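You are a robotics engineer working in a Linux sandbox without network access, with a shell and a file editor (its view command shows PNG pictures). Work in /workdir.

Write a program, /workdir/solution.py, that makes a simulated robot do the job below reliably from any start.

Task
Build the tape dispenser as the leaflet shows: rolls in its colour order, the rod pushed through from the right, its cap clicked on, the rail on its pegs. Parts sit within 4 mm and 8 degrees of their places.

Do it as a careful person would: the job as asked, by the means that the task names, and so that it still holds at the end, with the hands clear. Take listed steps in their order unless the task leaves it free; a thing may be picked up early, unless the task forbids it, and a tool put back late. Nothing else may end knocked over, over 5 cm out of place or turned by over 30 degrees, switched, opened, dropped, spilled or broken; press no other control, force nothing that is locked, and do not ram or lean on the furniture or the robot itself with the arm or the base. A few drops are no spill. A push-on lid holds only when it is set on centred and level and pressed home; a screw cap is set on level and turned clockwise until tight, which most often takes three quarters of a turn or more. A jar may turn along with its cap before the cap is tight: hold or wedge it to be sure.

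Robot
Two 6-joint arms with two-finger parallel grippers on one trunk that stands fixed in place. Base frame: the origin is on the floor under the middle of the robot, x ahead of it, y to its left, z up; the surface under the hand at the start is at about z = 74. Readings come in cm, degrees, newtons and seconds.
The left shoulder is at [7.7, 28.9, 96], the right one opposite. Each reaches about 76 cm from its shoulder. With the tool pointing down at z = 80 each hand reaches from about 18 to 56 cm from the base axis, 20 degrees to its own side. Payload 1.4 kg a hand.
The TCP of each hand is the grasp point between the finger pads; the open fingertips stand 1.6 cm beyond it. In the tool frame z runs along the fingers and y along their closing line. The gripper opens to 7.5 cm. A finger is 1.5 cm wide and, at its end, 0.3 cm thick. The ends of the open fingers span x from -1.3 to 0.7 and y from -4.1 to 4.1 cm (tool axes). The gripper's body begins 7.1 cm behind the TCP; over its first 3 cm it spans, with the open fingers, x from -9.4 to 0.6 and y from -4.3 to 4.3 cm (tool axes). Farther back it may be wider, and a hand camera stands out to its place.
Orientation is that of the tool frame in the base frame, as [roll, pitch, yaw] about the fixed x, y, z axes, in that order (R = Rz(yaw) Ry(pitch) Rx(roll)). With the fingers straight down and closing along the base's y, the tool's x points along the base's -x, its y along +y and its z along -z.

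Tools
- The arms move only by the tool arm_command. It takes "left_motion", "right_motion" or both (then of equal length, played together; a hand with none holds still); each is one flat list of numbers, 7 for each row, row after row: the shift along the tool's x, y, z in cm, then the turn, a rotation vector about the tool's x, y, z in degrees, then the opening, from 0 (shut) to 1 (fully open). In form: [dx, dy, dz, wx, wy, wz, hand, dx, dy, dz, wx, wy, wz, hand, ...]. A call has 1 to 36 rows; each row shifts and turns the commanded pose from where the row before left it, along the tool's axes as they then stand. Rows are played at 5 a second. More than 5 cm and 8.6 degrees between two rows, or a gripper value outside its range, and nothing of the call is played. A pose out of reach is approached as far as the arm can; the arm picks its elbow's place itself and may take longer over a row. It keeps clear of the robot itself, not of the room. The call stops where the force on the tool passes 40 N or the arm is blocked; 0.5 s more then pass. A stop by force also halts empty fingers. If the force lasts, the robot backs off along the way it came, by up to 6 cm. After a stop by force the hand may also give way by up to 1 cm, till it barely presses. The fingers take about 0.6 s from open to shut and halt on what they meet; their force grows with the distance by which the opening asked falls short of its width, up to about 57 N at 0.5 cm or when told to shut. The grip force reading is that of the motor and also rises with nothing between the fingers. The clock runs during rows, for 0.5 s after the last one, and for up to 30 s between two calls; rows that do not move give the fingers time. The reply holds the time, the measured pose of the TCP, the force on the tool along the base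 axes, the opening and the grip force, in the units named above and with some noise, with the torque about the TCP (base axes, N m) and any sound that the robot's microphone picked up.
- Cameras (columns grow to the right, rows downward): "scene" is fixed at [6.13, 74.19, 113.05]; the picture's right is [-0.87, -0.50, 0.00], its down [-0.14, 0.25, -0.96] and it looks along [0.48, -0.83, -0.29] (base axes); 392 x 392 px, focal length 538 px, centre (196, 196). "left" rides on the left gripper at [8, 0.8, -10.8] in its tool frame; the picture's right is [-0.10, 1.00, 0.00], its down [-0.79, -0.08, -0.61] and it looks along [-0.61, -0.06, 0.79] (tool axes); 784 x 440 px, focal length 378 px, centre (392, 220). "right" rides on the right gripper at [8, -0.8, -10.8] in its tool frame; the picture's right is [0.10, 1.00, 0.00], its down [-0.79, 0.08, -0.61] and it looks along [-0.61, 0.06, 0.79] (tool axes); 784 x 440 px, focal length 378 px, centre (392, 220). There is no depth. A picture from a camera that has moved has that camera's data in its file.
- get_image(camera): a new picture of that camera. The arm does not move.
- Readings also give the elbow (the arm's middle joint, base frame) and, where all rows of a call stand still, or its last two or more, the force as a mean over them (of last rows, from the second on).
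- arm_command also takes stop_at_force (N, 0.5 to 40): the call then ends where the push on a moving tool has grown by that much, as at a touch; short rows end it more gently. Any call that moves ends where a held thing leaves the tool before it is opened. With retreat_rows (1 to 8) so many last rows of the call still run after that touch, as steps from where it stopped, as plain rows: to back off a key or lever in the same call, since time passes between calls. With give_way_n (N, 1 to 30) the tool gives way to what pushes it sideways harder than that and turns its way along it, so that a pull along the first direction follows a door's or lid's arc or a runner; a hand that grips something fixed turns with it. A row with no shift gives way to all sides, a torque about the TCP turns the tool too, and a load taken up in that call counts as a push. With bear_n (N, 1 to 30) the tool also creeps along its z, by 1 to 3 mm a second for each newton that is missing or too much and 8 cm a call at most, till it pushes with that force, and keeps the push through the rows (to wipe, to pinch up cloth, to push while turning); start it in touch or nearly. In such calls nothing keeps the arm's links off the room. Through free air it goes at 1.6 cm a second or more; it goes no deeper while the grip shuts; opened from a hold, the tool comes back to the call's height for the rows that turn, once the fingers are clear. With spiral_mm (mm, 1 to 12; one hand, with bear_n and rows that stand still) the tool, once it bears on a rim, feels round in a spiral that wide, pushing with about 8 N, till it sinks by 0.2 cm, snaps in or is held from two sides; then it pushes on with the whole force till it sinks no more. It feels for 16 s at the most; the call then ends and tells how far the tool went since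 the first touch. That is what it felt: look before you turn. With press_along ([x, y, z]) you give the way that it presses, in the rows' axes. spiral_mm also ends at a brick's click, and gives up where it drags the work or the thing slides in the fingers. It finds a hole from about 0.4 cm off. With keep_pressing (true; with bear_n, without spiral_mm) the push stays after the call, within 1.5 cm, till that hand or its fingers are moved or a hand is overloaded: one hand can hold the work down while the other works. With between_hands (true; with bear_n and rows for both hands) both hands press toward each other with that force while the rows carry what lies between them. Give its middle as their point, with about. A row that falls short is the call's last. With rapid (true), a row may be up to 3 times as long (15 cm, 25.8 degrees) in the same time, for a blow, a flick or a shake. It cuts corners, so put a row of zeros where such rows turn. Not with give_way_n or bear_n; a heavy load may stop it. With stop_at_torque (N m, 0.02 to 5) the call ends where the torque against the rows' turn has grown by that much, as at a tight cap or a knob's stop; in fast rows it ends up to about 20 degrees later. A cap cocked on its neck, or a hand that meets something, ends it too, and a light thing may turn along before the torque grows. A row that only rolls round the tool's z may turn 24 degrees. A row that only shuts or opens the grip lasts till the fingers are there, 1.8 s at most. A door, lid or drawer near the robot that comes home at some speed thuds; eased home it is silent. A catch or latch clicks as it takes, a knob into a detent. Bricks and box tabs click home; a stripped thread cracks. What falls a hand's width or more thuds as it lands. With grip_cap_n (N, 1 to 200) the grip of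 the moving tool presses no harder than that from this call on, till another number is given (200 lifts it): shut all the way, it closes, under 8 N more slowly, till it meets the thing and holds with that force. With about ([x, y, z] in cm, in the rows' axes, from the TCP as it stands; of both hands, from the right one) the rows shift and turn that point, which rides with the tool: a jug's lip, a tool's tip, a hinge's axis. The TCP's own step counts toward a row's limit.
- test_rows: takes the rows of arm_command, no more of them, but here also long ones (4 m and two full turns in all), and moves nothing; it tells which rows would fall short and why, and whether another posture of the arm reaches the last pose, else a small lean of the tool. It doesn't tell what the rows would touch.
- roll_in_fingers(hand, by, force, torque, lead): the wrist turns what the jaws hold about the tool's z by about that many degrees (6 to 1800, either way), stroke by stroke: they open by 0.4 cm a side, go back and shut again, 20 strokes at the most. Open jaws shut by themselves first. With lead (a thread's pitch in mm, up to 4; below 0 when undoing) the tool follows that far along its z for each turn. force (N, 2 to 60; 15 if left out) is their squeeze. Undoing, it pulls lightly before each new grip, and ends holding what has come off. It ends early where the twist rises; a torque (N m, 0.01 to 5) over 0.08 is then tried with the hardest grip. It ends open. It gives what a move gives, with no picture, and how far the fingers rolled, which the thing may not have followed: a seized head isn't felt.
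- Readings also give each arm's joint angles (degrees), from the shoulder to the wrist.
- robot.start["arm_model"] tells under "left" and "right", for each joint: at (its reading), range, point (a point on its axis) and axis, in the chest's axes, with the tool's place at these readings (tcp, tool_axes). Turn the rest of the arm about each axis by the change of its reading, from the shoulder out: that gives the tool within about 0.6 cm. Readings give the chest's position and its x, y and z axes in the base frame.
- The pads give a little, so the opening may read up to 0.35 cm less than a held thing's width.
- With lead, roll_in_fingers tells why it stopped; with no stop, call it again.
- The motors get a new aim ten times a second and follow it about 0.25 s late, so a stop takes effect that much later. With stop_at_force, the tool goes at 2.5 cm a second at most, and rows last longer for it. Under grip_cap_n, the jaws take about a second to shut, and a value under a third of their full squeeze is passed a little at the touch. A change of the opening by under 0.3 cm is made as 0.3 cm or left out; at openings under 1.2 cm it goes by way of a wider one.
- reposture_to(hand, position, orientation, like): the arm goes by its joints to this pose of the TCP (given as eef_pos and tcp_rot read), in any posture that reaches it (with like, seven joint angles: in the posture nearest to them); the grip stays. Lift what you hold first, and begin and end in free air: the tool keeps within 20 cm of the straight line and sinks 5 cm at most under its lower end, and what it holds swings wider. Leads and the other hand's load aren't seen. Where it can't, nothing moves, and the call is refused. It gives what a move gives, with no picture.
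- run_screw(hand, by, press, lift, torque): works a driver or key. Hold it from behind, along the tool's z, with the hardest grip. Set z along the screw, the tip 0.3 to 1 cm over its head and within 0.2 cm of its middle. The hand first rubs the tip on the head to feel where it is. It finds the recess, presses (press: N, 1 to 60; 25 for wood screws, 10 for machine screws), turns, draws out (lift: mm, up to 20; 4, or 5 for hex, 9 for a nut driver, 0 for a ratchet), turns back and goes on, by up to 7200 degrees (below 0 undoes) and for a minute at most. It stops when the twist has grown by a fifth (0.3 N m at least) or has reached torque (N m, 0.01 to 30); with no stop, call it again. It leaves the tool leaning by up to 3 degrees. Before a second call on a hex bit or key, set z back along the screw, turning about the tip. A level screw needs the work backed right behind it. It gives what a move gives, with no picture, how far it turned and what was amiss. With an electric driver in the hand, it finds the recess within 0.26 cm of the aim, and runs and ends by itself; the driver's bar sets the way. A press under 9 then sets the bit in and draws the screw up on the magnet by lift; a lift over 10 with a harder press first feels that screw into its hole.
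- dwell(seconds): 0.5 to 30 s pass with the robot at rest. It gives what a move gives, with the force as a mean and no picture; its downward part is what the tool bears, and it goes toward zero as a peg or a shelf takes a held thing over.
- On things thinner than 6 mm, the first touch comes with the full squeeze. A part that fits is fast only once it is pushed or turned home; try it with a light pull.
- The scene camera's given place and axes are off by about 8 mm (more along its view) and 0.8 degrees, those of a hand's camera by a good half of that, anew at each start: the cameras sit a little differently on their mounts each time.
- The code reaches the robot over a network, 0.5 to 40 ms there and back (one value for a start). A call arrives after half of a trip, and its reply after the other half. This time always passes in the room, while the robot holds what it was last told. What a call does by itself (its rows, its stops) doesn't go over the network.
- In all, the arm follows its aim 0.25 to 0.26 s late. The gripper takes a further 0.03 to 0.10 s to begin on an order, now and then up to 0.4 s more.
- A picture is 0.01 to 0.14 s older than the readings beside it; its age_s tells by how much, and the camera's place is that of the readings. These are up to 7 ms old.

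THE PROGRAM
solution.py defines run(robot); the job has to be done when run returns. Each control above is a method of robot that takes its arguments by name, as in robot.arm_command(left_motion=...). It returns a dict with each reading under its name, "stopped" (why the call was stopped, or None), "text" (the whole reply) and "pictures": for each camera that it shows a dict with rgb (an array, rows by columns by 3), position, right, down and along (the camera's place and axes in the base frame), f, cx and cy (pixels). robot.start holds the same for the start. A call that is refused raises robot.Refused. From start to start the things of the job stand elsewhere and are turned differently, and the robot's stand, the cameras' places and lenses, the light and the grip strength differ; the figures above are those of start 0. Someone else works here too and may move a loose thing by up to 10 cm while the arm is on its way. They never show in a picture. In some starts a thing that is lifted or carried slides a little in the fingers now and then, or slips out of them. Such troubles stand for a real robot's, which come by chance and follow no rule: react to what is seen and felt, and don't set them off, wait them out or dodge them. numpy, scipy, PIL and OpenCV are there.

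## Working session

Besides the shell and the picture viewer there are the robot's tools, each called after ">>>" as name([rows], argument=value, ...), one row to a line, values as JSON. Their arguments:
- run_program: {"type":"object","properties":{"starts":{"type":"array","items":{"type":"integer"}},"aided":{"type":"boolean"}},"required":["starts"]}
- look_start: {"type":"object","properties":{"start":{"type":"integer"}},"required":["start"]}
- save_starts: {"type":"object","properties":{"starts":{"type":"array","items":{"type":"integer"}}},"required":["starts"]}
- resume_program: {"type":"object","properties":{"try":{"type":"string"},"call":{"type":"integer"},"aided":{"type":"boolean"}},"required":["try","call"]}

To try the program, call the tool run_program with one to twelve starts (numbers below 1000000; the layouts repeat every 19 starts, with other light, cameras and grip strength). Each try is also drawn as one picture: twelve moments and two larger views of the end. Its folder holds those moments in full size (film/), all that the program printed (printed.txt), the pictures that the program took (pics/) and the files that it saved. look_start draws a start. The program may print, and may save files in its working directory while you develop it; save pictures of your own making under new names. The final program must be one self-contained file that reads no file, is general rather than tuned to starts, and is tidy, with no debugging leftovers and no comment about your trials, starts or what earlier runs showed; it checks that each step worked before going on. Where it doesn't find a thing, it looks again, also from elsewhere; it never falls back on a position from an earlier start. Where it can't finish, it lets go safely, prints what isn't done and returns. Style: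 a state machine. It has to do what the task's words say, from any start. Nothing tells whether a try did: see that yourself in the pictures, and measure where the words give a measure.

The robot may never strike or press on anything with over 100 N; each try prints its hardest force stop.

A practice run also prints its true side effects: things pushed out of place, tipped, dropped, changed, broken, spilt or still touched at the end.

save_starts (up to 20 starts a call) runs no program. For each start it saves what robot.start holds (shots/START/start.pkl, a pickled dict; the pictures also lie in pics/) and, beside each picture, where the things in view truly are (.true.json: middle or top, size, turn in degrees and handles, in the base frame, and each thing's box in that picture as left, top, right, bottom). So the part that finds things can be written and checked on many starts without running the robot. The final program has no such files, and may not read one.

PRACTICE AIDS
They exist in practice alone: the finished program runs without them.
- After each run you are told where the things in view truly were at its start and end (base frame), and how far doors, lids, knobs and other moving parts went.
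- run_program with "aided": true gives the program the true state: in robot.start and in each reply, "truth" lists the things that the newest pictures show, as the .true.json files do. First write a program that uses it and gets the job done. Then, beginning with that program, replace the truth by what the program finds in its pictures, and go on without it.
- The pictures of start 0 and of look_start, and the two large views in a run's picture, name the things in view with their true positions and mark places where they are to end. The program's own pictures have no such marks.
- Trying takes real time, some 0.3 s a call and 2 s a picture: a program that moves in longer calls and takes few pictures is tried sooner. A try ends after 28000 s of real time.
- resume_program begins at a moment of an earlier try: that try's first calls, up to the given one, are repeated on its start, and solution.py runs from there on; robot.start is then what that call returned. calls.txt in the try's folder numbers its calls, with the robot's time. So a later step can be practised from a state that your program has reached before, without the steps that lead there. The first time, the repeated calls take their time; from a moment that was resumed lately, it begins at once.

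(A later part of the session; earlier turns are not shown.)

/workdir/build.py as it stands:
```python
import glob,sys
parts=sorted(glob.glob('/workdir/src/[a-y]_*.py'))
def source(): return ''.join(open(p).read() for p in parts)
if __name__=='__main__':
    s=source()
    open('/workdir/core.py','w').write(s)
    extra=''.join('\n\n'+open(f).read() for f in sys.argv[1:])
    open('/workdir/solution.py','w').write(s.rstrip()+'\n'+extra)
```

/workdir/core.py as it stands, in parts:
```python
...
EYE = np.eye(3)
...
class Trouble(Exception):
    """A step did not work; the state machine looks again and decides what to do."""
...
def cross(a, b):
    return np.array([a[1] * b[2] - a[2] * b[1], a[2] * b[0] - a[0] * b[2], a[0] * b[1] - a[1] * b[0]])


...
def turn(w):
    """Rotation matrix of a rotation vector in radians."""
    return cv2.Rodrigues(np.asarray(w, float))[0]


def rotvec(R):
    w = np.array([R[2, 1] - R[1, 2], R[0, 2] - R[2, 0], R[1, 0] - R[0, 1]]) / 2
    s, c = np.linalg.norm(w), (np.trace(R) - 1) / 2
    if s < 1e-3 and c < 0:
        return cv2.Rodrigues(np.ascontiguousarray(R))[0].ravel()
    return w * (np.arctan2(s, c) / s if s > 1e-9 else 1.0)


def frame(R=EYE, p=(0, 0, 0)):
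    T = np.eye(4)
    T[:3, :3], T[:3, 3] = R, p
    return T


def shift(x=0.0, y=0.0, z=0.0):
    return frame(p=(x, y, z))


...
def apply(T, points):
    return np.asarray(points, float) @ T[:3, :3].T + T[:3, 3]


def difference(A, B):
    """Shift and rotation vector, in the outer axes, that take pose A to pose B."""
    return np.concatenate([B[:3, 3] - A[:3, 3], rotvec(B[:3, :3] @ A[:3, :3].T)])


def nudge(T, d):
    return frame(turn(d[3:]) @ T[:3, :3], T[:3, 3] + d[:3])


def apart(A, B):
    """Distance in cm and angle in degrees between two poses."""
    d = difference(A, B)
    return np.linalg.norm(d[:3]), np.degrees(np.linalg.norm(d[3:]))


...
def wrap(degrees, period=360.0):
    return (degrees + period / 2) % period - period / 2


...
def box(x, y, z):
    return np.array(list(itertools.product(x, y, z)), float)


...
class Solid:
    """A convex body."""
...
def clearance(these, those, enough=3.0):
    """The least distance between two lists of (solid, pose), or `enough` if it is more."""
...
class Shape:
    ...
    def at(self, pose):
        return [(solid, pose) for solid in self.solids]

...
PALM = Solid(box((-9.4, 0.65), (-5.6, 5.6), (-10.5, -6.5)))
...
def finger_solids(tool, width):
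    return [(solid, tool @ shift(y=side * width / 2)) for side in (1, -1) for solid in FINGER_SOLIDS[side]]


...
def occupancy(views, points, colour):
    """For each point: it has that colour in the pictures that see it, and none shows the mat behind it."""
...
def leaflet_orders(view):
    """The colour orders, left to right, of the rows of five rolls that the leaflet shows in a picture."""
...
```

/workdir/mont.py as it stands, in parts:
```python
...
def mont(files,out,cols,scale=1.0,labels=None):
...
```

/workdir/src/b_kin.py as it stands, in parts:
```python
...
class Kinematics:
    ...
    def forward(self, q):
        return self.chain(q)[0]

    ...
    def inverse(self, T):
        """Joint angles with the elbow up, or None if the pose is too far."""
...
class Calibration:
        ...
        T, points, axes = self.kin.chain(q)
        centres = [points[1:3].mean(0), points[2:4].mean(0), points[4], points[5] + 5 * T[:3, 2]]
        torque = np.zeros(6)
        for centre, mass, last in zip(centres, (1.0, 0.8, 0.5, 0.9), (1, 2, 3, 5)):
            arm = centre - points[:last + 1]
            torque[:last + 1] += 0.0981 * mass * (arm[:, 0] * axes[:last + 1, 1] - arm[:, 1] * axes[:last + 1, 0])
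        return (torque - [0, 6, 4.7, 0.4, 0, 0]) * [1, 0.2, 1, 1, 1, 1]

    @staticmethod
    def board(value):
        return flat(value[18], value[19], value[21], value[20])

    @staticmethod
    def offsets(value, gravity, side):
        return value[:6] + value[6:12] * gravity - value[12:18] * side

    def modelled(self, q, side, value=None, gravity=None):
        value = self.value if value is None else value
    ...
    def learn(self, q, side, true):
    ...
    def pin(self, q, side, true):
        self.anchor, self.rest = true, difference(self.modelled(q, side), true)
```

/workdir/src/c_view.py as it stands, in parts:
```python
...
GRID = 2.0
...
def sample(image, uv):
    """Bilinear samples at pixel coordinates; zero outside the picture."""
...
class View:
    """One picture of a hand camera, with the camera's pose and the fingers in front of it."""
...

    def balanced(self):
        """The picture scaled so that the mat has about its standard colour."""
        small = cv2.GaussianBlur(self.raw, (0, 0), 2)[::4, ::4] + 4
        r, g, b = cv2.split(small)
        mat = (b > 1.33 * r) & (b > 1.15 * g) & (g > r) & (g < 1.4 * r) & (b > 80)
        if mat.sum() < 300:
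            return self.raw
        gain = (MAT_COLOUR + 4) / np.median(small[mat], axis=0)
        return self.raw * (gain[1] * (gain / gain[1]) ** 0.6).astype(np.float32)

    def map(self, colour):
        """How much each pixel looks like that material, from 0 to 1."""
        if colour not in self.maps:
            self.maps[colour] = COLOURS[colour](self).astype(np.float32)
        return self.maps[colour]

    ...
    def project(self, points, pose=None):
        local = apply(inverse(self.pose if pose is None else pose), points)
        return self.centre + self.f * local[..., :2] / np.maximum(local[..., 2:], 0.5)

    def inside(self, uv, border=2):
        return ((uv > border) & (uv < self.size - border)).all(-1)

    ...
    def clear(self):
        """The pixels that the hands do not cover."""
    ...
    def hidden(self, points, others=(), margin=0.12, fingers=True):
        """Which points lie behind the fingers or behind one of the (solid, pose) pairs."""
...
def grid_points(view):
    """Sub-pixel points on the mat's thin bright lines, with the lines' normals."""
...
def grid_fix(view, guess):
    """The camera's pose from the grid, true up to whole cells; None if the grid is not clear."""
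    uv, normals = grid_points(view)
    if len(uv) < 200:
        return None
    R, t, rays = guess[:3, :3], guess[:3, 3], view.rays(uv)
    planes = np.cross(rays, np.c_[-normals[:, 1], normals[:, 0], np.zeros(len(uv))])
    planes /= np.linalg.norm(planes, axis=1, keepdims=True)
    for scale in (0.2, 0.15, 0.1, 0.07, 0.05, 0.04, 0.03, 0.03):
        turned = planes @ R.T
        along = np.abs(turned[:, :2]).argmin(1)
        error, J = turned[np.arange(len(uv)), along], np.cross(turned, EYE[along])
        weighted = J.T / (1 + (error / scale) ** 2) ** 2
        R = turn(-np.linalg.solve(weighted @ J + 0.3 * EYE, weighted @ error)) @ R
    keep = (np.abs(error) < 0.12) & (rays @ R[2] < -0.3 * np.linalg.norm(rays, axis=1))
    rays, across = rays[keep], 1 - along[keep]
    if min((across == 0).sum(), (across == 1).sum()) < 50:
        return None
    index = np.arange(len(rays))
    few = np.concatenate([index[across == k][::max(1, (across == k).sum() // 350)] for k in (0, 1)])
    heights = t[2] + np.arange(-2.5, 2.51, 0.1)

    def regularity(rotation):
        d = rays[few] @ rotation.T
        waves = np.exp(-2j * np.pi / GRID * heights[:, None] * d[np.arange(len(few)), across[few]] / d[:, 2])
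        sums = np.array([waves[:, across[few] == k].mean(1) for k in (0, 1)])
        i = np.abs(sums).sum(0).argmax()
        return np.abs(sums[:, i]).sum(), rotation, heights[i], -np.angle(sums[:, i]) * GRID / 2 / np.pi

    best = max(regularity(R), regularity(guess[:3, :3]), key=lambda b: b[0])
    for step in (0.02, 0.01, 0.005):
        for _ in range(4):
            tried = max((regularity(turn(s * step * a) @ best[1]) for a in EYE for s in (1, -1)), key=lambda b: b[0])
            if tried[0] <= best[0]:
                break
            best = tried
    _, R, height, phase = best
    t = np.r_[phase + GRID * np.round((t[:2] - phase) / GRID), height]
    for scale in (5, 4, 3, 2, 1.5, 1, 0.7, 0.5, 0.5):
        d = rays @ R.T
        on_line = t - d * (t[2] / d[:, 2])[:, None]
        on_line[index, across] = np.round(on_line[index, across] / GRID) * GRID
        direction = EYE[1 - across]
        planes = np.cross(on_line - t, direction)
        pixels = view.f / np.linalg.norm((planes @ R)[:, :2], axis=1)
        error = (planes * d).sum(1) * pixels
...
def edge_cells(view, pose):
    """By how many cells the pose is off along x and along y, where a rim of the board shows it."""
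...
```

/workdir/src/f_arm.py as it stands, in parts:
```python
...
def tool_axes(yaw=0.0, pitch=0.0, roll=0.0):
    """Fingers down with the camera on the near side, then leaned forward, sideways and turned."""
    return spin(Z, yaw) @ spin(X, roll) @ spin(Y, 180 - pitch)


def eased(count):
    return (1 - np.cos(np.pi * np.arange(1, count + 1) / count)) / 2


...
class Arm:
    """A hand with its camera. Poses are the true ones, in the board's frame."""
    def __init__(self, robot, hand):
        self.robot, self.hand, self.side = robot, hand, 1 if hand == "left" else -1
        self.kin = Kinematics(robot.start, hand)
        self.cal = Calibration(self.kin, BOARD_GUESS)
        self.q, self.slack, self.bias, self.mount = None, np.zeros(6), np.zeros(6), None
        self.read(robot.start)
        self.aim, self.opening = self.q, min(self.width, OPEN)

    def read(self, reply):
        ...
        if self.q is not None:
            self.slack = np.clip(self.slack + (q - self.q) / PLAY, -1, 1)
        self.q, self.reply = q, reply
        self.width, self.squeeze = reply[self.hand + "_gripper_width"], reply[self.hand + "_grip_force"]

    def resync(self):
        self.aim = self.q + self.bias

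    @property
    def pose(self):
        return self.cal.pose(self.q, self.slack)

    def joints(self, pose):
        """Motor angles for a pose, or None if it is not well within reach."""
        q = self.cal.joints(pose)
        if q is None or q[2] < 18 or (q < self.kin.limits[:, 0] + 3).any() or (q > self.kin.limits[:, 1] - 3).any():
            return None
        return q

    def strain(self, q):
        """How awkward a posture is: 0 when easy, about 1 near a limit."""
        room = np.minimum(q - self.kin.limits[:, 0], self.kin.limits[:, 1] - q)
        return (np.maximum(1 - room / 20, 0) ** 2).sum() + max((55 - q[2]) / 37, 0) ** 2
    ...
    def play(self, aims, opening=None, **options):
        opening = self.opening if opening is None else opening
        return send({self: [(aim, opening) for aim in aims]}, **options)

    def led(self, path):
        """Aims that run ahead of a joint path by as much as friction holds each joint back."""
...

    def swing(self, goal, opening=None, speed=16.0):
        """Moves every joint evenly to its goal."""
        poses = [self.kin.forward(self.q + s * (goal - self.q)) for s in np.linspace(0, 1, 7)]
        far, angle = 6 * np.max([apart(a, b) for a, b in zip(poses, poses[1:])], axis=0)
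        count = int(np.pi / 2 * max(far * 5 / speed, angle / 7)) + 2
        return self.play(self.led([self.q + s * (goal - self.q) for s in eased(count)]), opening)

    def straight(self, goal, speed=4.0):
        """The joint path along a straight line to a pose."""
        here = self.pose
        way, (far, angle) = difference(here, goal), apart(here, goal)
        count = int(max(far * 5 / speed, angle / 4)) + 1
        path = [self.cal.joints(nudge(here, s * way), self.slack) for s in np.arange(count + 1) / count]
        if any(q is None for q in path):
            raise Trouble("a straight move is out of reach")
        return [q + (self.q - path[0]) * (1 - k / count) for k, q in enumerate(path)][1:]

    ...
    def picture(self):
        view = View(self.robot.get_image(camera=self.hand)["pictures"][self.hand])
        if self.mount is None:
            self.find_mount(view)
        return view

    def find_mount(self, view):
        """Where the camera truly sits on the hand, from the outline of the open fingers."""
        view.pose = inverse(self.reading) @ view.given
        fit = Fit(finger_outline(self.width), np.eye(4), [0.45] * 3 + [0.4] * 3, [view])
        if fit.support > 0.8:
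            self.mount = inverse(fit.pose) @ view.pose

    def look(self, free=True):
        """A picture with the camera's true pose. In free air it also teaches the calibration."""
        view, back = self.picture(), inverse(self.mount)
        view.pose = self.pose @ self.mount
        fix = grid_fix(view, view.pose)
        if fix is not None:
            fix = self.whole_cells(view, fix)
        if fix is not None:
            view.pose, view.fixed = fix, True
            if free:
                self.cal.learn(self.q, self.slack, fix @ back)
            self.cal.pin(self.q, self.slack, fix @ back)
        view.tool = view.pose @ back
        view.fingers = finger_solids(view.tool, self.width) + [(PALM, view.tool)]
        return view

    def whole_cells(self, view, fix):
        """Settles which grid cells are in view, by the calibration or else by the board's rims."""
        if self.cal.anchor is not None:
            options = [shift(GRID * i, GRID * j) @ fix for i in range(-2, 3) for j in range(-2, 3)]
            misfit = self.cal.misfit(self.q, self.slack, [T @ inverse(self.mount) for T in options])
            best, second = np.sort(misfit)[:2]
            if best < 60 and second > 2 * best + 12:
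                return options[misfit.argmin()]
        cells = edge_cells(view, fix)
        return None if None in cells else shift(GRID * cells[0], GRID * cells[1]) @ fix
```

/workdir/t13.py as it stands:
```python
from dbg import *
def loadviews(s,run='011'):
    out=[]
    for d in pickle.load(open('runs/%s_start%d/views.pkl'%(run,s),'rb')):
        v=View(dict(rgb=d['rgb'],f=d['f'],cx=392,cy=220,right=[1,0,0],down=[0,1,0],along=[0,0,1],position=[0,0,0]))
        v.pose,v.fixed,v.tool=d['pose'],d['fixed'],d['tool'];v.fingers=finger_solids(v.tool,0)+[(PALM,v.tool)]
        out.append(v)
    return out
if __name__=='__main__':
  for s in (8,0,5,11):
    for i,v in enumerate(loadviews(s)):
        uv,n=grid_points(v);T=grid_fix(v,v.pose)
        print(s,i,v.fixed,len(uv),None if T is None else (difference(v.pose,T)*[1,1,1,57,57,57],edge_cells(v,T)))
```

```bash
cd /workdir && python3 - <<'EOF'
s=open('src/f_arm.py').read()
old=s[s.index('    def look(self, free=True):'):s.index('    def whole_cells')]
new='''    def look(self, free=True):
        """A picture with the camera's true pose. In free air it also teaches the calibration."""
        view, back = self.picture(), inverse(self.mount)
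        view.stand(self.pose, self.mount, self.width)
        fix = grid_fix(view, view.pose)
        if fix is not None:
            fix = self.whole_cells(view, fix)
        if fix is not None:
            view.stand(fix @ back, self.mount, self.width)
            view.fixed = True
            if free:
                self.cal.learn(self.q, self.slack, view.tool)
            self.cal.pin(self.q, self.slack, view.tool)
        return view

'''
s=s.replace(old,new)
open('src/f_arm.py','w').write(s)
s=open('src/c_view.py').read()
s=s.replace('''    def balanced(self):''','''    def stand(self, tool, mount, width):
        """Sets the pose of the hand that took the picture."""
        self.tool, self.pose = tool, tool @ mount
        self.fingers = finger_solids(tool, width) + [(PALM, tool)]

    def balanced(self):''')
open('src/c_view.py','w').write(s)
EOF
cat > src/h_scene.py <<'EOF'
# ---------------------------------------------------------------- the scene

LEAFLET = Solid([(x + 0.25 * z, y, z) for x in (19.5, 32) for y in (-32, 30) for z in (-1, 29)])
BESIDE = [Solid(box((-17, 32), (side * 47, side * 75), (-1, 4))) for side in (1, -1)]
TRUNK = [Solid(box((-20, 13), (-45, 45), (60, 89))), Solid(box((-20, 10), (-45, 45), (89, 105)))]


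class Scene:
    """Both arms and what is known of the things round them."""

    def __init__(self, robot):
        self.left, self.right = self.arms = Arm(robot, "left"), Arm(robot, "right")
        self.parts, self.racks, self.views = [], [], []

    def other(self, arm):
        return self.right if arm is self.left else self.left

    def bodies(self, without=()):
        """The solids of the racks and of all parts whose place is known."""
        return self.racks + [body for part in self.parts if part.pose is not None and part not in without
                             for body in part.shape.at(part.pose)]

    def room(self, arm, q, width=None, without=(), enough=2.0):
        """The clearance of an arm and its load in a posture."""
        solids = arm.solids(q, width)
        load = arm.load.shape.at(solids[0][1] @ inverse(arm.solids(q, width)[0][1]) @ arm.cal.pose(q, arm.slack) @ arm.hold) if arm.load else []
        least = min(apply(T, solid.points)[:, 2].min() for solid, T in solids + load)
        fixed = [(solid, np.eye(4)) for solid in (LEAFLET, *BESIDE)]
        least = clearance(solids + load, self.bodies((*without, arm.load)) + fixed, min(least, enough))
        least = clearance(solids + load, self.other(arm).solids(), least + 2) - 2
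        return clearance(solids[:-1] + load, [(solid, arm.cal.robot) for solid in TRUNK], least + 1.5) - 1.5

    def passable(self, arm, route, width):
        """Whether the swings from posture to posture keep clear, the ends being as tight as they are."""
        ends = [self.room(arm, q, width) for q in (route[0], route[-1])]
        tips = [arm.kin.forward(q) for q in (route[0], route[-1])]
        for a, b in zip(route, route[1:]):
            far, angle = apart(arm.kin.forward(a), arm.kin.forward(b))
            for s in np.linspace(0, 1, int(far / 1.5 + angle / 6) + 3)[1:]:
                q = a + s * (b - a)
                need = min(1.5, *(end - 0.2 + 0.15 * apart(tip, arm.kin.forward(q))[0] for end, tip in zip(ends, tips)))
                if self.room(arm, q, width, enough=need + 0.1) < need:
                    return False
        return True

    def nearest(self, arm, pose):
        """A posture in free air at this pose, or as near to it as the arm reaches."""
        easy = apply(arm.cal.robot, (31, 26 * arm.side, 93))
        for s in np.linspace(0, 1, 11):
            q = arm.joints(frame(pose[:3, :3], pose[:3, 3] + s * (easy - pose[:3, 3])))
            if q is not None and self.room(arm, q) > 1.5:
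                return q
        return None

    def travel(self, arm, goal, opening=None):
        """Swings an arm to a posture, over whatever is in the way."""
        if goal is None:
            raise Trouble("a pose is out of reach")
        width = max(arm.width, opening or 0)
        here, there = arm.pose, arm.cal.pose(goal, arm.slack)
        routes = [[]]
        for height in (10, 14, 18, 22):
            up, over = (self.nearest(arm, shift(z=max(height - T[2, 3], 0)) @ T) for T in (here, there))
            routes += [[up], [over], [up, over]]
        routes += [[up, self.nearest(arm, self.parked(arm)), over]]
        for route in routes:
            if all(q is not None for q in route) and self.passable(arm, [arm.q, *route, goal], width):
                stopped = arm.swing(*route, goal, opening=opening)
                if stopped:
                    raise Trouble("the %s arm was stopped on its way: %s" % (arm.hand, stopped))
                return
        raise Trouble("the %s arm has no clear way" % arm.hand)

    def parked(self, arm):
        return arm.cal.robot @ shift(27, 36 * arm.side, 96) @ tool_axes(-30 * arm.side)

    def park(self, arm):
        self.travel(arm, self.nearest(arm, self.parked(arm)))

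    def look(self, arm, free=True):
        view = arm.look(free)
        view.fingers += self.other(arm).solids()
        self.views = self.views[-11:] + [view]
        return view
EOF
python3 - <<'EOF'
s=open('/workdir/src/h_scene.py').read()
s=s.replace('''        load = arm.load.shape.at(solids[0][1] @ inverse(arm.solids(q, width)[0][1]) @ arm.cal.pose(q, arm.slack) @ arm.hold) if arm.load else []
''','''        load = arm.load.shape.at(arm.cal.pose(q, arm.slack) @ arm.hold) if arm.load else []
''')
open('/workdir/src/h_scene.py','w').write(s+'\n\n')
s=open('/workdir/src/b_kin.py').read()
s=s.replace('''    @staticmethod
    def offsets(''','''    @property
    def robot(self):
        """The robot's base frame in the board's frame."""
        return inverse(self.board(self.value))

    @staticmethod
    def offsets(''')
open('/workdir/src/b_kin.py','w').write(s)
s=open('/workdir/src/f_arm.py').read()
old=s[s.index('    def swing('):s.index('    def straight(')]
new='''    def swing(self, *goals, opening=None, speed=16.0):
        """Moves every joint evenly to its goal, from one posture to the next."""
        path = []
        for start, goal in zip((self.q, *goals), goals):
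            poses = [self.kin.forward(start + s * (goal - start)) for s in np.linspace(0, 1, 7)]
            far, angle = 6 * np.max([apart(a, b) for a, b in zip(poses, poses[1:])], axis=0)
            path += [start + s * (goal - start) for s in eased(int(np.pi / 2 * max(far * 5 / speed, angle / 7)) + 2)]
        return self.play(self.led(path), opening)

'''
s=s.replace(old,new)
s=s.replace("self.read(robot.start)\n","self.load, self.hold = None, None\n        self.read(robot.start)\n")
open('/workdir/src/f_arm.py','w').write(s)
EOF
cat > x3.py <<'EOF'
import pickle,time
np.set_printoptions(precision=2,suppress=True,linewidth=200)
def run(robot):
    S=Scene(robot);V=[]
    for a in S.arms:
        a.find_mount(View(robot.start['pictures'][a.hand]))
    for a in S.arms:
        a.swing(a.kin.inverse(shift(26,26*a.side,99)@tool_axes(0,-5)),opening=0.0)
    out=''
    for a in S.arms:
        v=S.look(a);V.append(v);out+=' %d'%v.fixed
    for a in S.arms:
        x=lambda r:apply(a.cal.robot,(r,0,0))[0]
        for T in (shift(x(32),42*a.side,19)@tool_axes(-90*a.side,-5),shift(x(33),18*a.side,20)@tool_axes(-90*a.side,0),shift(x(25),8*a.side,20)@tool_axes(-15*a.side,0)):
            t=time.process_time();q=S.nearest(a,T)
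            try: S.travel(a,q)
            except Trouble as e: print(e);continue
            t=time.process_time()-t
            v=S.look(a);V.append(v);out+=' |%d %.0f %d'%(v.fixed,apart(T,v.tool)[0],len(leaflet_orders(v)))
        S.park(a)
    print(out,a.reply['time'])
    pickle.dump([dict(rgb=v.raw.astype(np.uint8),f=v.f,pose=v.pose,fixed=v.fixed,tool=v.tool) for v in V],open('views.pkl','wb'))
EOF
python3 build.py x3.py && python3 -c "import core"
```

```text
(no output)
```

>>> run_program(starts=[0,2,8,17])

```text
start 0: the program ran to its end; ended at 39 s after 18 calls; force stops 0; side effects: none; picture: runs/012_start0/film.png
truly, at the start (base frame, cm): dispenser base middle [50.5, 1.6, 76.8], turned -95.0 degrees; divider middle [48.8, 33.8, 78.5], turned -89.0 degrees; divider middle [48.9, 29.8, 78.5], turned -89.0 degrees; divider middle [48.9, 25.8, 78.5], turned -89.0 degrees; divider middle [49.0, 21.8, 78.5], turned -89.0 degrees; divider middle [49.0, 17.8, 78.5], turned -89.0 degrees; divider middle [49.0, 13.8, 78.5], turned -89.0 degrees; washi tape middle [36.0, -32.1, 77.2], turned -176.0 degrees; washi tape middle [36.1, -43.3, 77.2], turned -176.0 degrees; washi tape middle [35.9, -20.9, 77.2], turned -176.0 degrees; washi tape middle [36.0, -37.7, 77.2], turned -176.0 degrees; washi tape middle [35.9, -26.5, 77.2], turned -176.0 degrees; dispenser rod middle [54.0, -31.4, 76.2], turned -96.0 degrees; front rail middle [37.8, 2.1, 76.3], turned 106.0 degrees; end cap middle [36.0, 17.6, 76.2], turned -89.0 degrees; blue project board middle [41.2, -4.8, 75.1], turned -89.0 degrees
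truly, at the end (base frame, cm): dispenser base middle [50.5, 1.6, 76.8], turned -95.0 degrees; divider middle [48.8, 33.8, 78.5], turned -89.0 degrees; divider middle [48.9, 29.8, 78.5], turned -89.0 degrees; divider middle [48.9, 25.8, 78.5], turned -89.0 degrees; divider middle [49.0, 21.8, 78.5], turned -89.0 degrees; divider middle [49.0, 17.8, 78.5], turned -89.0 degrees; divider middle [49.0, 13.8, 78.5], turned -89.0 degrees; washi tape middle [36.0, -32.1, 77.2], turned -176.0 degrees; washi tape middle [36.1, -43.3, 77.2], turned -176.0 degrees; washi tape middle [35.9, -20.9, 77.2], turned -176.0 degrees; washi tape middle [36.0, -37.7, 77.2], turned -176.0 degrees; washi tape middle [35.9, -26.5, 77.2], turned -176.0 degrees; dispenser rod middle [54.0, -31.4, 76.2], turned -96.0 degrees; front rail middle [37.8, 2.1, 76.3], turned 106.0 degrees; end cap middle [36.0, 17.6, 76.2], turned -89.0 degrees; blue project board middle [41.2, -4.8, 75.1], turned -89.0 degrees
 1 1 |1 0 0 |0 0 0 |1 1 0 |1 1 1 |1 0 0 |1 0 0 39.0

start 2: the program ran to its end; ended at 41 s after 18 calls; force stops 0; side effects: none; picture: runs/012_start2/film.png
truly, at the start (base frame, cm): dispenser base middle [42.4, 16.4, 76.8], turned -110.0 degrees; divider middle [40.0, 52.1, 78.5], turned -90.0 degrees; divider middle [40.0, 48.1, 78.5], turned -90.0 degrees; divider middle [40.0, 44.1, 78.5], turned -90.0 degrees; divider middle [40.0, 40.1, 78.5], turned -90.0 degrees; divider middle [40.0, 36.1, 78.5], turned -90.0 degrees; divider middle [40.0, 32.1, 78.5], turned -90.0 degrees; washi tape middle [26.4, -13.6, 77.2], turned -180.0 degrees; washi tape middle [26.4, -24.8, 77.2], turned -180.0 degrees; washi tape middle [26.4, -2.4, 77.2], turned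 -180.0 degrees; washi tape middle [26.4, -19.2, 77.2], turned -180.0 degrees; washi tape middle [26.4, -8.0, 77.2], turned -180.0 degrees; dispenser rod middle [44.4, -13.1, 76.2], turned -98.0 degrees; front rail middle [26.1, 11.8, 76.3], turned 60.0 degrees; end cap middle [27.0, 36.1, 76.2], turned -90.0 degrees; blue project board middle [32.0, 13.6, 75.1], turned -90.0 degrees
truly, at the end (base frame, cm): dispenser base middle [42.4, 16.4, 76.8], turned -110.0 degrees; divider middle [40.0, 52.1, 78.5], turned -90.0 degrees; divider middle [40.0, 48.1, 78.5], turned -90.0 degrees; divider middle [40.0, 44.1, 78.5], turned -90.0 degrees; divider middle [40.0, 40.1, 78.5], turned -90.0 degrees; divider middle [40.0, 36.1, 78.5], turned -90.0 degrees; divider middle [40.0, 32.1, 78.5], turned -90.0 degrees; washi tape middle [26.4, -13.6, 77.2], turned -180.0 degrees; washi tape middle [26.4, -24.8, 77.2], turned -180.0 degrees; washi tape middle [26.4, -2.4, 77.2], turned -180.0 degrees; washi tape middle [26.4, -19.2, 77.2], turned -180.0 degrees; washi tape middle [26.4, -8.0, 77.2], turned -180.0 degrees; dispenser rod middle [44.4, -13.1, 76.2], turned -98.0 degrees; front rail middle [26.1, 11.8, 76.3], turned 60.0 degrees; end cap middle [27.0, 36.1, 76.2], turned -90.0 degrees; blue project board middle [32.0, 13.6, 75.1], turned -90.0 degrees
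 0 1 |0 0 0 |0 0 2 |1 13 0 |1 0 1 |0 0 0 |0 0 1 41.4

start 8: the program ran to its end; ended at 39 s after 18 calls; force stops 0; side effects: none; picture: runs/012_start8/film.png
truly, at the start (base frame, cm): dispenser base middle [34.9, 4.6, 76.8], turned 97.0 degrees; divider middle [39.3, 38.8, 78.5], turned -88.0 degrees; divider middle [39.4, 34.8, 78.5], turned -88.0 degrees; divider middle [39.5, 30.8, 78.5], turned -88.0 degrees; divider middle [39.6, 26.8, 78.5], turned -88.0 degrees; divider middle [39.7, 22.8, 78.5], turned -88.0 degrees; divider middle [39.8, 18.8, 78.5], turned -88.0 degrees; washi tape middle [27.5, -27.2, 77.2], turned -177.0 degrees; washi tape middle [27.8, -38.4, 77.2], turned -177.0 degrees; washi tape middle [27.2, -16.0, 77.2], turned -177.0 degrees; washi tape middle [27.7, -32.8, 77.2], turned -177.0 degrees; washi tape middle [27.4, -21.6, 77.2], turned -177.0 degrees; dispenser rod middle [45.5, -26.2, 76.2], turned -90.0 degrees; front rail middle [21.7, 11.1, 76.3], turned 61.0 degrees; end cap middle [26.7, 22.5, 76.2], turned -88.0 degrees; blue project board middle [32.3, 0.1, 75.1], turned -88.0 degrees
truly, at the end (base frame, cm): dispenser base middle [34.9, 4.6, 76.8], turned 97.0 degrees; divider middle [39.3, 38.8, 78.5], turned -88.0 degrees; divider middle [39.4, 34.8, 78.5], turned -88.0 degrees; divider middle [39.5, 30.8, 78.5], turned -88.0 degrees; divider middle [39.6, 26.8, 78.5], turned -88.0 degrees; divider middle [39.7, 22.8, 78.5], turned -88.0 degrees; divider middle [39.8, 18.8, 78.5], turned -88.0 degrees; washi tape middle [27.5, -27.2, 77.2], turned -177.0 degrees; washi tape middle [27.8, -38.4, 77.2], turned -177.0 degrees; washi tape middle [27.2, -16.0, 77.2], turned -177.0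 degrees; washi tape middle [27.7, -32.8, 77.2], turned -177.0 degrees; washi tape middle [27.4, -21.6, 77.2], turned -177.0 degrees; dispenser rod middle [45.5, -26.2, 76.2], turned -90.0 degrees; front rail middle [21.7, 11.1, 76.3], turned 61.0 degrees; end cap middle [26.7, 22.5, 76.2], turned -88.0 degrees; folded teal t-shirt middle [49.6, -63.2, 77.1], turned -89.0 degrees
 1 1 |1 0 0 |1 1 2 |1 0 0 |1 1 1 |1 1 2 |1 0 0 39.5

start 17: the program ran to its end; ended at 38 s after 18 calls; force stops 0; side effects: none; picture: runs/012_start17/film.png
truly, at the start (base frame, cm): dispenser base middle [43.2, -5.8, 76.8], turned 71.0 degrees; divider middle [45.6, 29.0, 78.5], turned -89.0 degrees; divider middle [45.7, 25.0, 78.5], turned -89.0 degrees; divider middle [45.7, 21.0, 78.5], turned -89.0 degrees; divider middle [45.8, 17.0, 78.5], turned -89.0 degrees; divider middle [45.8, 13.0, 78.5], turned -89.0 degrees; divider middle [45.9, 9.0, 78.5], turned -89.0 degrees; washi tape middle [32.9, -36.8, 77.2], turned -179.0 degrees; washi tape middle [33.0, -48.0, 77.2], turned -179.0 degrees; washi tape middle [32.8, -25.6, 77.2], turned -179.0 degrees; washi tape middle [33.0, -42.4, 77.2], turned -179.0 degrees; washi tape middle [32.8, -31.2, 77.2], turned -179.0 degrees; dispenser rod middle [50.9, -36.1, 76.2], turned -93.0 degrees; front rail middle [31.7, -11.7, 76.3], turned -93.0 degrees; end cap middle [32.8, 12.9, 76.2], turned -89.0 degrees; blue project board middle [38.1, -9.6, 75.1], turned -89.0 degrees
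truly, at the end (base frame, cm): dispenser base middle [43.2, -5.8, 76.8], turned 71.0 degrees; divider middle [45.6, 29.0, 78.5], turned -89.0 degrees; divider middle [45.7, 25.0, 78.5], turned -89.0 degrees; divider middle [45.7, 21.0, 78.5], turned -89.0 degrees; divider middle [45.8, 17.0, 78.5], turned -89.0 degrees; divider middle [45.8, 13.0, 78.5], turned -89.0 degrees; divider middle [45.9, 9.0, 78.5], turned -89.0 degrees; washi tape middle [32.9, -36.8, 77.2], turned -179.0 degrees; washi tape middle [33.0, -48.0, 77.2], turned -179.0 degrees; washi tape middle [32.8, -25.6, 77.2], turned -179.0 degrees; washi tape middle [33.0, -42.4, 77.2], turned -179.0 degrees; washi tape middle [32.8, -31.2, 77.2], turned -179.0 degrees; dispenser rod middle [50.9, -36.1, 76.2], turned -93.0 degrees; front rail middle [31.7, -11.7, 76.3], turned -93.0 degrees; end cap middle [32.8, 12.9, 76.2], turned -89.0 degrees; blue project board middle [38.1, -9.6, 75.1], turned -89.0 degrees
 1 1 |1 0 0 |0 0 1 |1 1 0 |0 5 0 |1 0 0 |1 0 0 38.4
```

```bash
cd /workdir && cat > t16.py <<'EOF'
from t13 import *
ims=[]
for s in (0,2,17):
    for i,v in enumerate(loadviews(s,'012')):
        if v.fixed: continue
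        uv,n=grid_points(v);T=grid_fix(v,v.pose)
        print(s,i,v.fixed,len(uv),None if T is None else (difference(v.pose,T)*[1,1,1,57,57,57],edge_cells(v,T)))
        im=v.raw.astype(np.uint8).copy();k=uv.astype(int);im[k[:,1],k[:,0]]=(255,255,0);ims.append(Image.fromarray(im))
mont(ims,'v/a.png',3,0.62)
EOF
python3 t16.py
```

```text
0 3 False 4731 (array([-0.57, -0.28,  0.09,  0.32, -0.25,  0.2 ]), [0, None])
2 0 False 10034 None
2 2 False 6165 (array([ 0.09,  0.42, -0.79, -1.39,  2.93,  1.52]), [2, None])
2 3 False 4932 (array([0.08, 0.93, 0.16, 2.03, 2.72, 1.88]), [2, None])
2 6 False 4509 (array([ 0.41, -0.05, -0.05, -0.4 , -0.09, -0.25]), [0, None])
2 7 False 10519 (array([ 0.58,  0.07, -0.22, -0.72, -0.02, -0.14]), [0, None])
17 3 False 5119 (array([-0.51, -0.19,  0.07,  0.57, -0.46, -0.01]), [0, None])
17 5 False 5694 (array([ 0.11,  0.13, -0.29,  0.08,  0.4 , -0.05]), [0, None])
```

View /workdir/v/a.png

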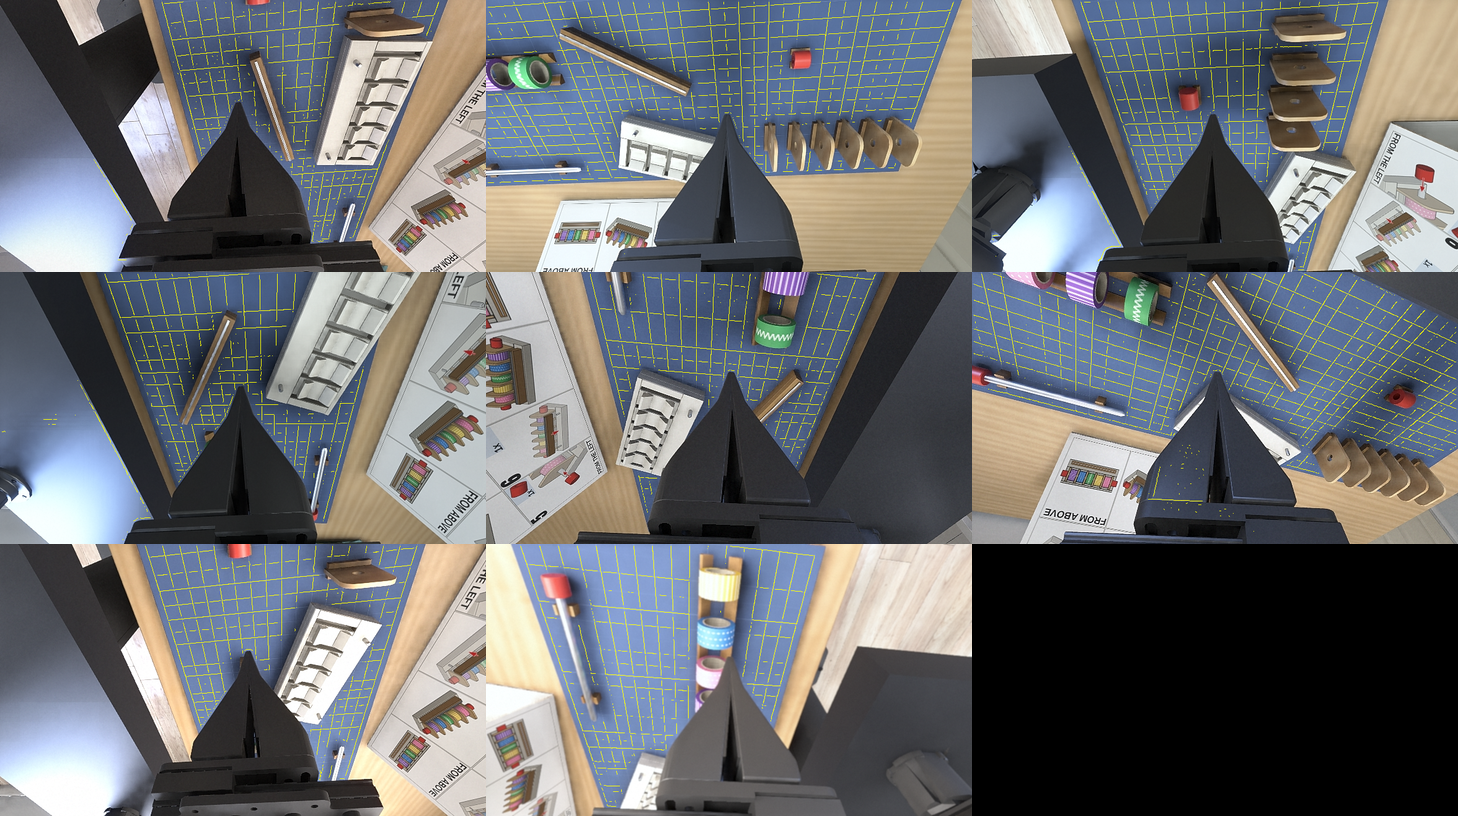

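```bash
cd /workdir && cat > t17.py <<'EOF'
from t13 import *
v=loadviews(2,'012')[0]
print(v.pose)
rng=np.random.default_rng(0)
for k in range(12):
    g=nudge(v.pose,rng.normal(size=6)*[1,1,.7,.03,.03,.03])
    T=grid_fix(v,g);print(None if T is None else (difference(v.pose,T)*[1,1,1,57,57,57],edge_cells(v,T)))
EOF
python3 t17.py
```

```text
[[  0.09   0.84   0.54 -16.95]
 [  1.    -0.07  -0.06  26.87]
 [ -0.01   0.54  -0.84  35.28]
 [  0.     0.     0.     1.  ]]
(array([ 0.5 ,  0.38,  0.4 , -0.04,  3.15,  1.88]), [2, -7])
(array([ 2.5 ,  0.38,  0.4 , -0.04,  3.15,  1.88]), [1, -7])
None
None
(array([ 0.5 ,  0.38,  0.4 , -0.04,  3.15,  1.88]), [2, -7])
None
(array([ 0.5 ,  0.38,  0.4 , -0.04,  3.15,  1.88]), [2, -7])
(array([ 0.5 ,  0.38,  0.4 , -0.04,  3.15,  1.88]), [2, -7])
(array([ 2.5 ,  0.38,  0.4 , -0.04,  3.15,  1.88]), [1, -7])
None
None
(array([ 2.5 ,  0.38,  0.4 , -0.04,  3.15,  1.88]), [1, -7])
```

```bash
cd /workdir && cat > t17.py <<'EOF'
from t13 import *
import inspect,core
src=inspect.getsource(grid_fix).replace("    for step in (0.02","    print('R err',np.degrees(rotvec(R@TRUE[:3,:3].T)),'reg %.2f'%best[0],'true reg %.2f'%regularity(TRUE[:3,:3])[0],end=' ')\n    for step in (0.02").replace("    _, R, height, phase = best","    _, R, height, phase = best;print('-> %.2f'%best[0],np.degrees(rotvec(R@TRUE[:3,:3].T)),height-TRUE[2,3])")
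v=loadviews(2,'012')[0]
rng=np.random.default_rng(0)
TRUE=grid_fix(v,nudge(v.pose,rng.normal(size=6)*[1,1,.7,.03,.03,.03]))
exec(src)
for k in range(8):
    g=nudge(v.pose,rng.normal(size=6)*[1,1,.7,.03,.03,.03])
    T=grid_fix(v,g)
for s in (0,8,17):
  for v in loadviews(s,'012')[:5]:
    if v.fixed: TRUE=v.pose;grid_fix(v,nudge(v.pose,rng.normal(size=6)*[1,1,.7,.03,.03,.03]))
EOF
python3 t17.py
```

```text
R err [-5.55  0.1   0.36] reg 0.90 true reg 1.99 -> 1.97 [-0.07 -0.56 -0.08] -0.08860182931528726
R err [-5.51  0.09  0.36] reg 0.80 true reg 1.99 -> 1.22 [-3.22  0.09  0.07] 1.23187517267246
R err [-5.41  0.12  0.37] reg 0.86 true reg 1.99 -> 1.27 [-3.41 -0.16 -0.21] 1.1140385716887806
R err [-5.53  0.11  0.36] reg 1.02 true reg 1.99 -> 1.99 [-0.06  0.02 -0.06] -0.01643663879806212
R err [-5.45  0.14  0.37] reg 0.87 true reg 1.99 -> 1.29 [-3.73  0.14 -0.2 ] 1.0925553288094676
R err [-5.42  0.12  0.38] reg 1.26 true reg 1.99 -> 1.98 [ 0.15 -0.41  0.07] -0.04720433520746781
R err [-5.56  0.18  0.37] reg 1.04 true reg 1.99 -> 1.99 [ 0.12 -0.09  0.05] -0.010868223019883771
R err [-5.56  0.13  0.36] reg 1.31 true reg 1.99 -> 1.98 [-0.02 -0.05 -0.13] -0.04582087678912927
R err [-9.58 -3.24  0.59] reg 0.95 true reg 1.99 -> 1.99 [ 0.07 -0.02  0.  ] 0.0009045863755616779
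R err [ 8.45 -2.04 -0.  ] reg 1.84 true reg 1.96 -> 1.95 [ 0.   -0.01  0.14] 0.017557513991100393
R err [ 0.93 -0.09  0.54] reg 1.89 true reg 1.95 -> 1.95 [-0.22  0.19 -0.03] -0.05665316402255627
R err [-2.56 -3.39  0.66] reg 0.76 true reg 1.97 -> 1.96 [ 0.01 -0.   -0.13] -0.02459204567016826
R err [-3.37 -2.12  1.2 ] reg 0.68 true reg 1.98 -> 1.97 [ 0.34 -0.09  0.14] 0.13196343475872396
R err [ 4.02 -3.03 -0.41] reg 0.79 true reg 1.95 -> 1.37 [ 2.31 -4.14  0.24] -1.393183931311036
R err [1.12 0.23 0.77] reg 1.74 true reg 1.94 -> 1.94 [ 0.26 -0.36  0.2 ] 0.09704990697218463
R err [-1.46  3.34 -0.12] reg 1.44 true reg 1.97 -> 1.97 [-0.02  0.19 -0.14] -0.03885379985366555
R err [-2.79 -2.16  1.03] reg 0.91 true reg 1.94 -> 1.93 [ 0.08 -0.06 -0.1 ] 0.011129506835196423
R err [-11.26  -1.8    0.74] reg 1.93 true reg 1.97 -> 1.97 [-0.1   0.15  0.06] -0.0071485854866466525
R err [ 3.49 -1.06 -0.62] reg 0.82 true reg 1.98 -> 1.98 [ 0.07 -0.16 -0.04] -0.10531258438165736
R err [ 1.62 -0.48  1.02] reg 1.78 true reg 1.96 -> 1.96 [-0.1   0.08 -0.12] -0.047084472479976824
R err [-2.17 -2.84  0.88] reg 1.06 true reg 1.96 -> 1.94 [ 0.24 -0.08  0.13] 0.002015382096651308
```

```bash
cd /workdir && python3 - <<'EOF'
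s=open('src/c_view.py').read()
old=s[s.index('    for scale in (0.2, 0.15'):s.index('    keep = (np.abs(error) < 0.12)')]
new='''    for scale in (0.2, 0.15, 0.1, 0.07, 0.05):
        turned = planes @ R.T
        along = np.abs(turned[:, :2]).argmin(1)
        error, J = turned[np.arange(len(uv)), along], np.cross(turned, EYE[along])[:, 2]
        weighted = J / (1 + (error / scale) ** 2) ** 2
        R = turn(-Z * (weighted @ error) / (weighted @ J + 0.3)) @ R
'''
s=s.replace(old,new).replace("keep = (np.abs(error) < 0.12)","keep = (np.abs(error) < 0.17)")
old=s[s.index('    best = max(regularity(R)'):s.index('    t = np.r_[phase')]
new='''    def most_regular(rotations):
        return max(map(regularity, rotations), key=lambda result: result[0])

    for tilts in ((0,), np.arange(-4, 5) * 0.026):
        best = most_regular(turn([a, b, 0]) @ R for a in tilts for b in tilts)
        for step in (0.02, 0.01, 0.005):
            for _ in range(4):
                tried = most_regular(turn(s * step * a) @ best[1] for a in EYE for s in (1, -1))
                if tried[0] <= best[0]:
                    break
                best = tried
        if best[0] > 1.7:
            break
    _, R, height, phase = best
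'''
s=s.replace(old,new)
open('src/c_view.py','w').write(s)
s=open('src/f_arm.py').read()
old=s[s.index('    def whole_cells'):]
new='''    def whole_cells(self, view, fix):
        """Settles which grid cells are in view, by the calibration and by the board's rims."""
        cells = [None, None]
        for _ in range(2 if self.cal.anchor is not None else 0):
            steps = [range(-2, 3) if cell is None else [cell] for cell in cells]
            options = [shift(GRID * i, GRID * j) @ fix for i, j in itertools.product(*steps)]
            misfit = self.cal.misfit(self.q, self.slack, [T @ inverse(self.mount) for T in options])
            best, second = np.sort([*misfit, np.inf])[:2]
            if best < 60 and second > 2 * best + 10:
                return options[misfit.argmin()]
            cells = edge_cells(view, fix)
        cells = edge_cells(view, fix)
        return None if None in cells else shift(GRID * cells[0], GRID * cells[1]) @ fix


'''
s=s.replace(old,new)
open('src/f_arm.py','w').write(s)
EOF
python3 build.py; cat > t17.py <<'EOF'
from t13 import *
import time
rng=np.random.default_rng(0);n=0;bad=0;t=time.time()
VV=[v for s in (0,2,8,17) for v in loadviews(s,'012')]+[v for s in (0,5,11) for v in loadviews(s)]
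for v in VV:
    T0=v.pose if v.fixed else grid_fix(v,v.pose)
    if T0 is None: print('none');continue
    for k in range(3):
        T=grid_fix(v,nudge(T0,rng.normal(size=6)*[1,1,.7,.035,.035,.05]));n+=1
        if T is None: bad+=1;continue
        d=difference(T0,T);d[:2]=wrap(d[:2],2)
        if np.abs(d[:3]).max()>.05: print(d)
print(n,bad,(time.time()-t)/n)
V=pickle.load(open('v/V11.pkl','rb'));bad=0
for v in V:
    v=View(dict(rgb=v.raw,f=v.f,cx=392,cy=220,right=[1,0,0],down=[0,1,0],along=[0,0,1],position=[0,0,0]));
for v0 in V:
    v=View(dict(rgb=v0.raw,f=v0.f,cx=392,cy=220,right=[1,0,0],down=[0,1,0],along=[0,0,1],position=[0,0,0]))
    T=grid_fix(v,nudge(v0.pose,rng.normal(size=6)*[.2,.2,.2,.01,.01,.01]));print(int(v0.fixed),'-' if T is None else '%.2f'%apart(T,v0.pose)[0],end=' | ')
EOF
python3 t17.py
```

```text
[ 0.15 -0.12  0.11  0.    0.    0.  ]
171 0 0.10835737652248806
1 0.00 | 1 0.00 | 1 0.01 | 1 0.00 | 1 0.00 | 1 0.00 | 1 0.00 | 1 0.00 | 1 0.01 | 1 0.00 | 1 0.00 | 1 0.00 | 1 0.01 | 1 0.00 | 1 0.00 | 1 0.00 | 1 0.00 | 1 0.00 | 1 0.00 | 1 0.00 | 1 0.00 | 1 0.01 | 1 0.01 | 1 0.00 | 1 0.00 | 1 0.00 | 1 0.00 | 1 0.00 | 1 0.00 | 1 0.00 | 1 0.00 | 1 0.01 | 1 0.00 | 1 0.00 | 
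```

```bash
cd /workdir && cat > t18.py <<'EOF'
from t15 import *
ims=[]
for run,s in (('011',11),('012',8),('012',17),('011',5)):
    V=[v for v in loadviews(s,run) if v.fixed]
    xs,ys=np.arange(-20,20,.25),np.arange(-46,46,.25)
    P=box(xs,ys,(1.5,));w=occupancy(V,P,'wood').reshape(len(xs),-1)
    e=np.zeros(len(P));n=np.zeros(len(P))
    for v in V:
        uv=v.project(P);seen=sample(v.clear(),uv)*((P-v.pose[:3,3])@v.pose[:3,2]>3);e=np.maximum(e,seen*sample(v.map('mat'),uv));n+=seen
    ims.append(Image.fromarray((np.dstack([w,(1-e).reshape(w.shape)*.5,n.reshape(w.shape)/8]).clip(0,1)[::-1,::-1]*255).astype(np.uint8)))
mont(ims,'v/a.png',2,1.8)
EOF
python3 t18.py
```

```text
(no output)
```

View /workdir/v/a.png

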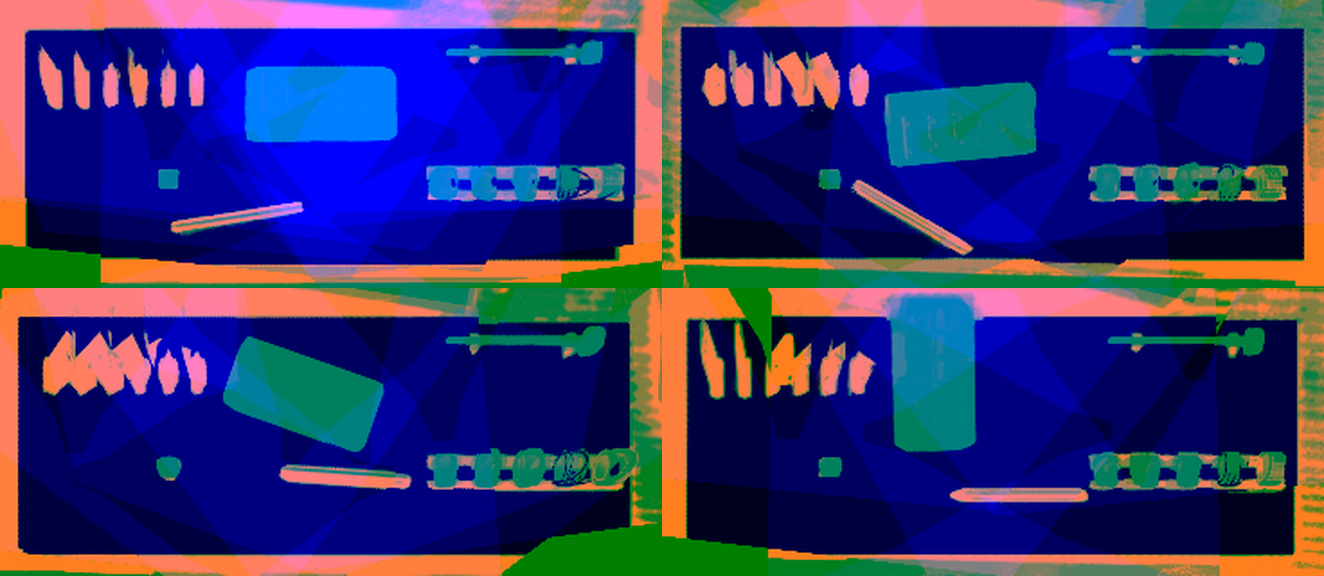

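```bash
cd /workdir && cat > t19.py <<'EOF'
from t15 import *
V=pickle.load(open('v/V11.pkl','rb'))
def best(p,r,n=2):
    L=[]
    for i,v in enumerate(V):
        uv=v.project(np.array([p]))[0];d=np.linalg.norm(v.pose[:3,3]-p);R=v.f*r/d
        if v.inside(uv,R*.7) and not v.hidden(np.array([p]))[0] and (np.array(p)-v.pose[:3,3])@v.pose[:3,2]>3: L.append((d,i,uv,R))
    out=[]
    for d,i,uv,R in sorted(L,key=lambda l:l[0])[:n]:
        out.append(Image.fromarray(V[i].raw.astype(np.uint8)).crop((uv[0]-R,uv[1]-R,uv[0]+R,uv[1]+R)).resize((300,300),Image.BICUBIC))
    return out
ims=best([-5,22.5,1.2],3,4)+best([12.4,-35.5,1.2],3.5,4)+best([-5.5,-16,2],4.5,4)+best([-10.3+1.2,13-7.5,2],3,2)+best([-10.3-1.2,13+7.5,2],3,2)
mont(ims,'v/a.png',4,1)
EOF
python3 t19.py
```

```text
(no output)
```

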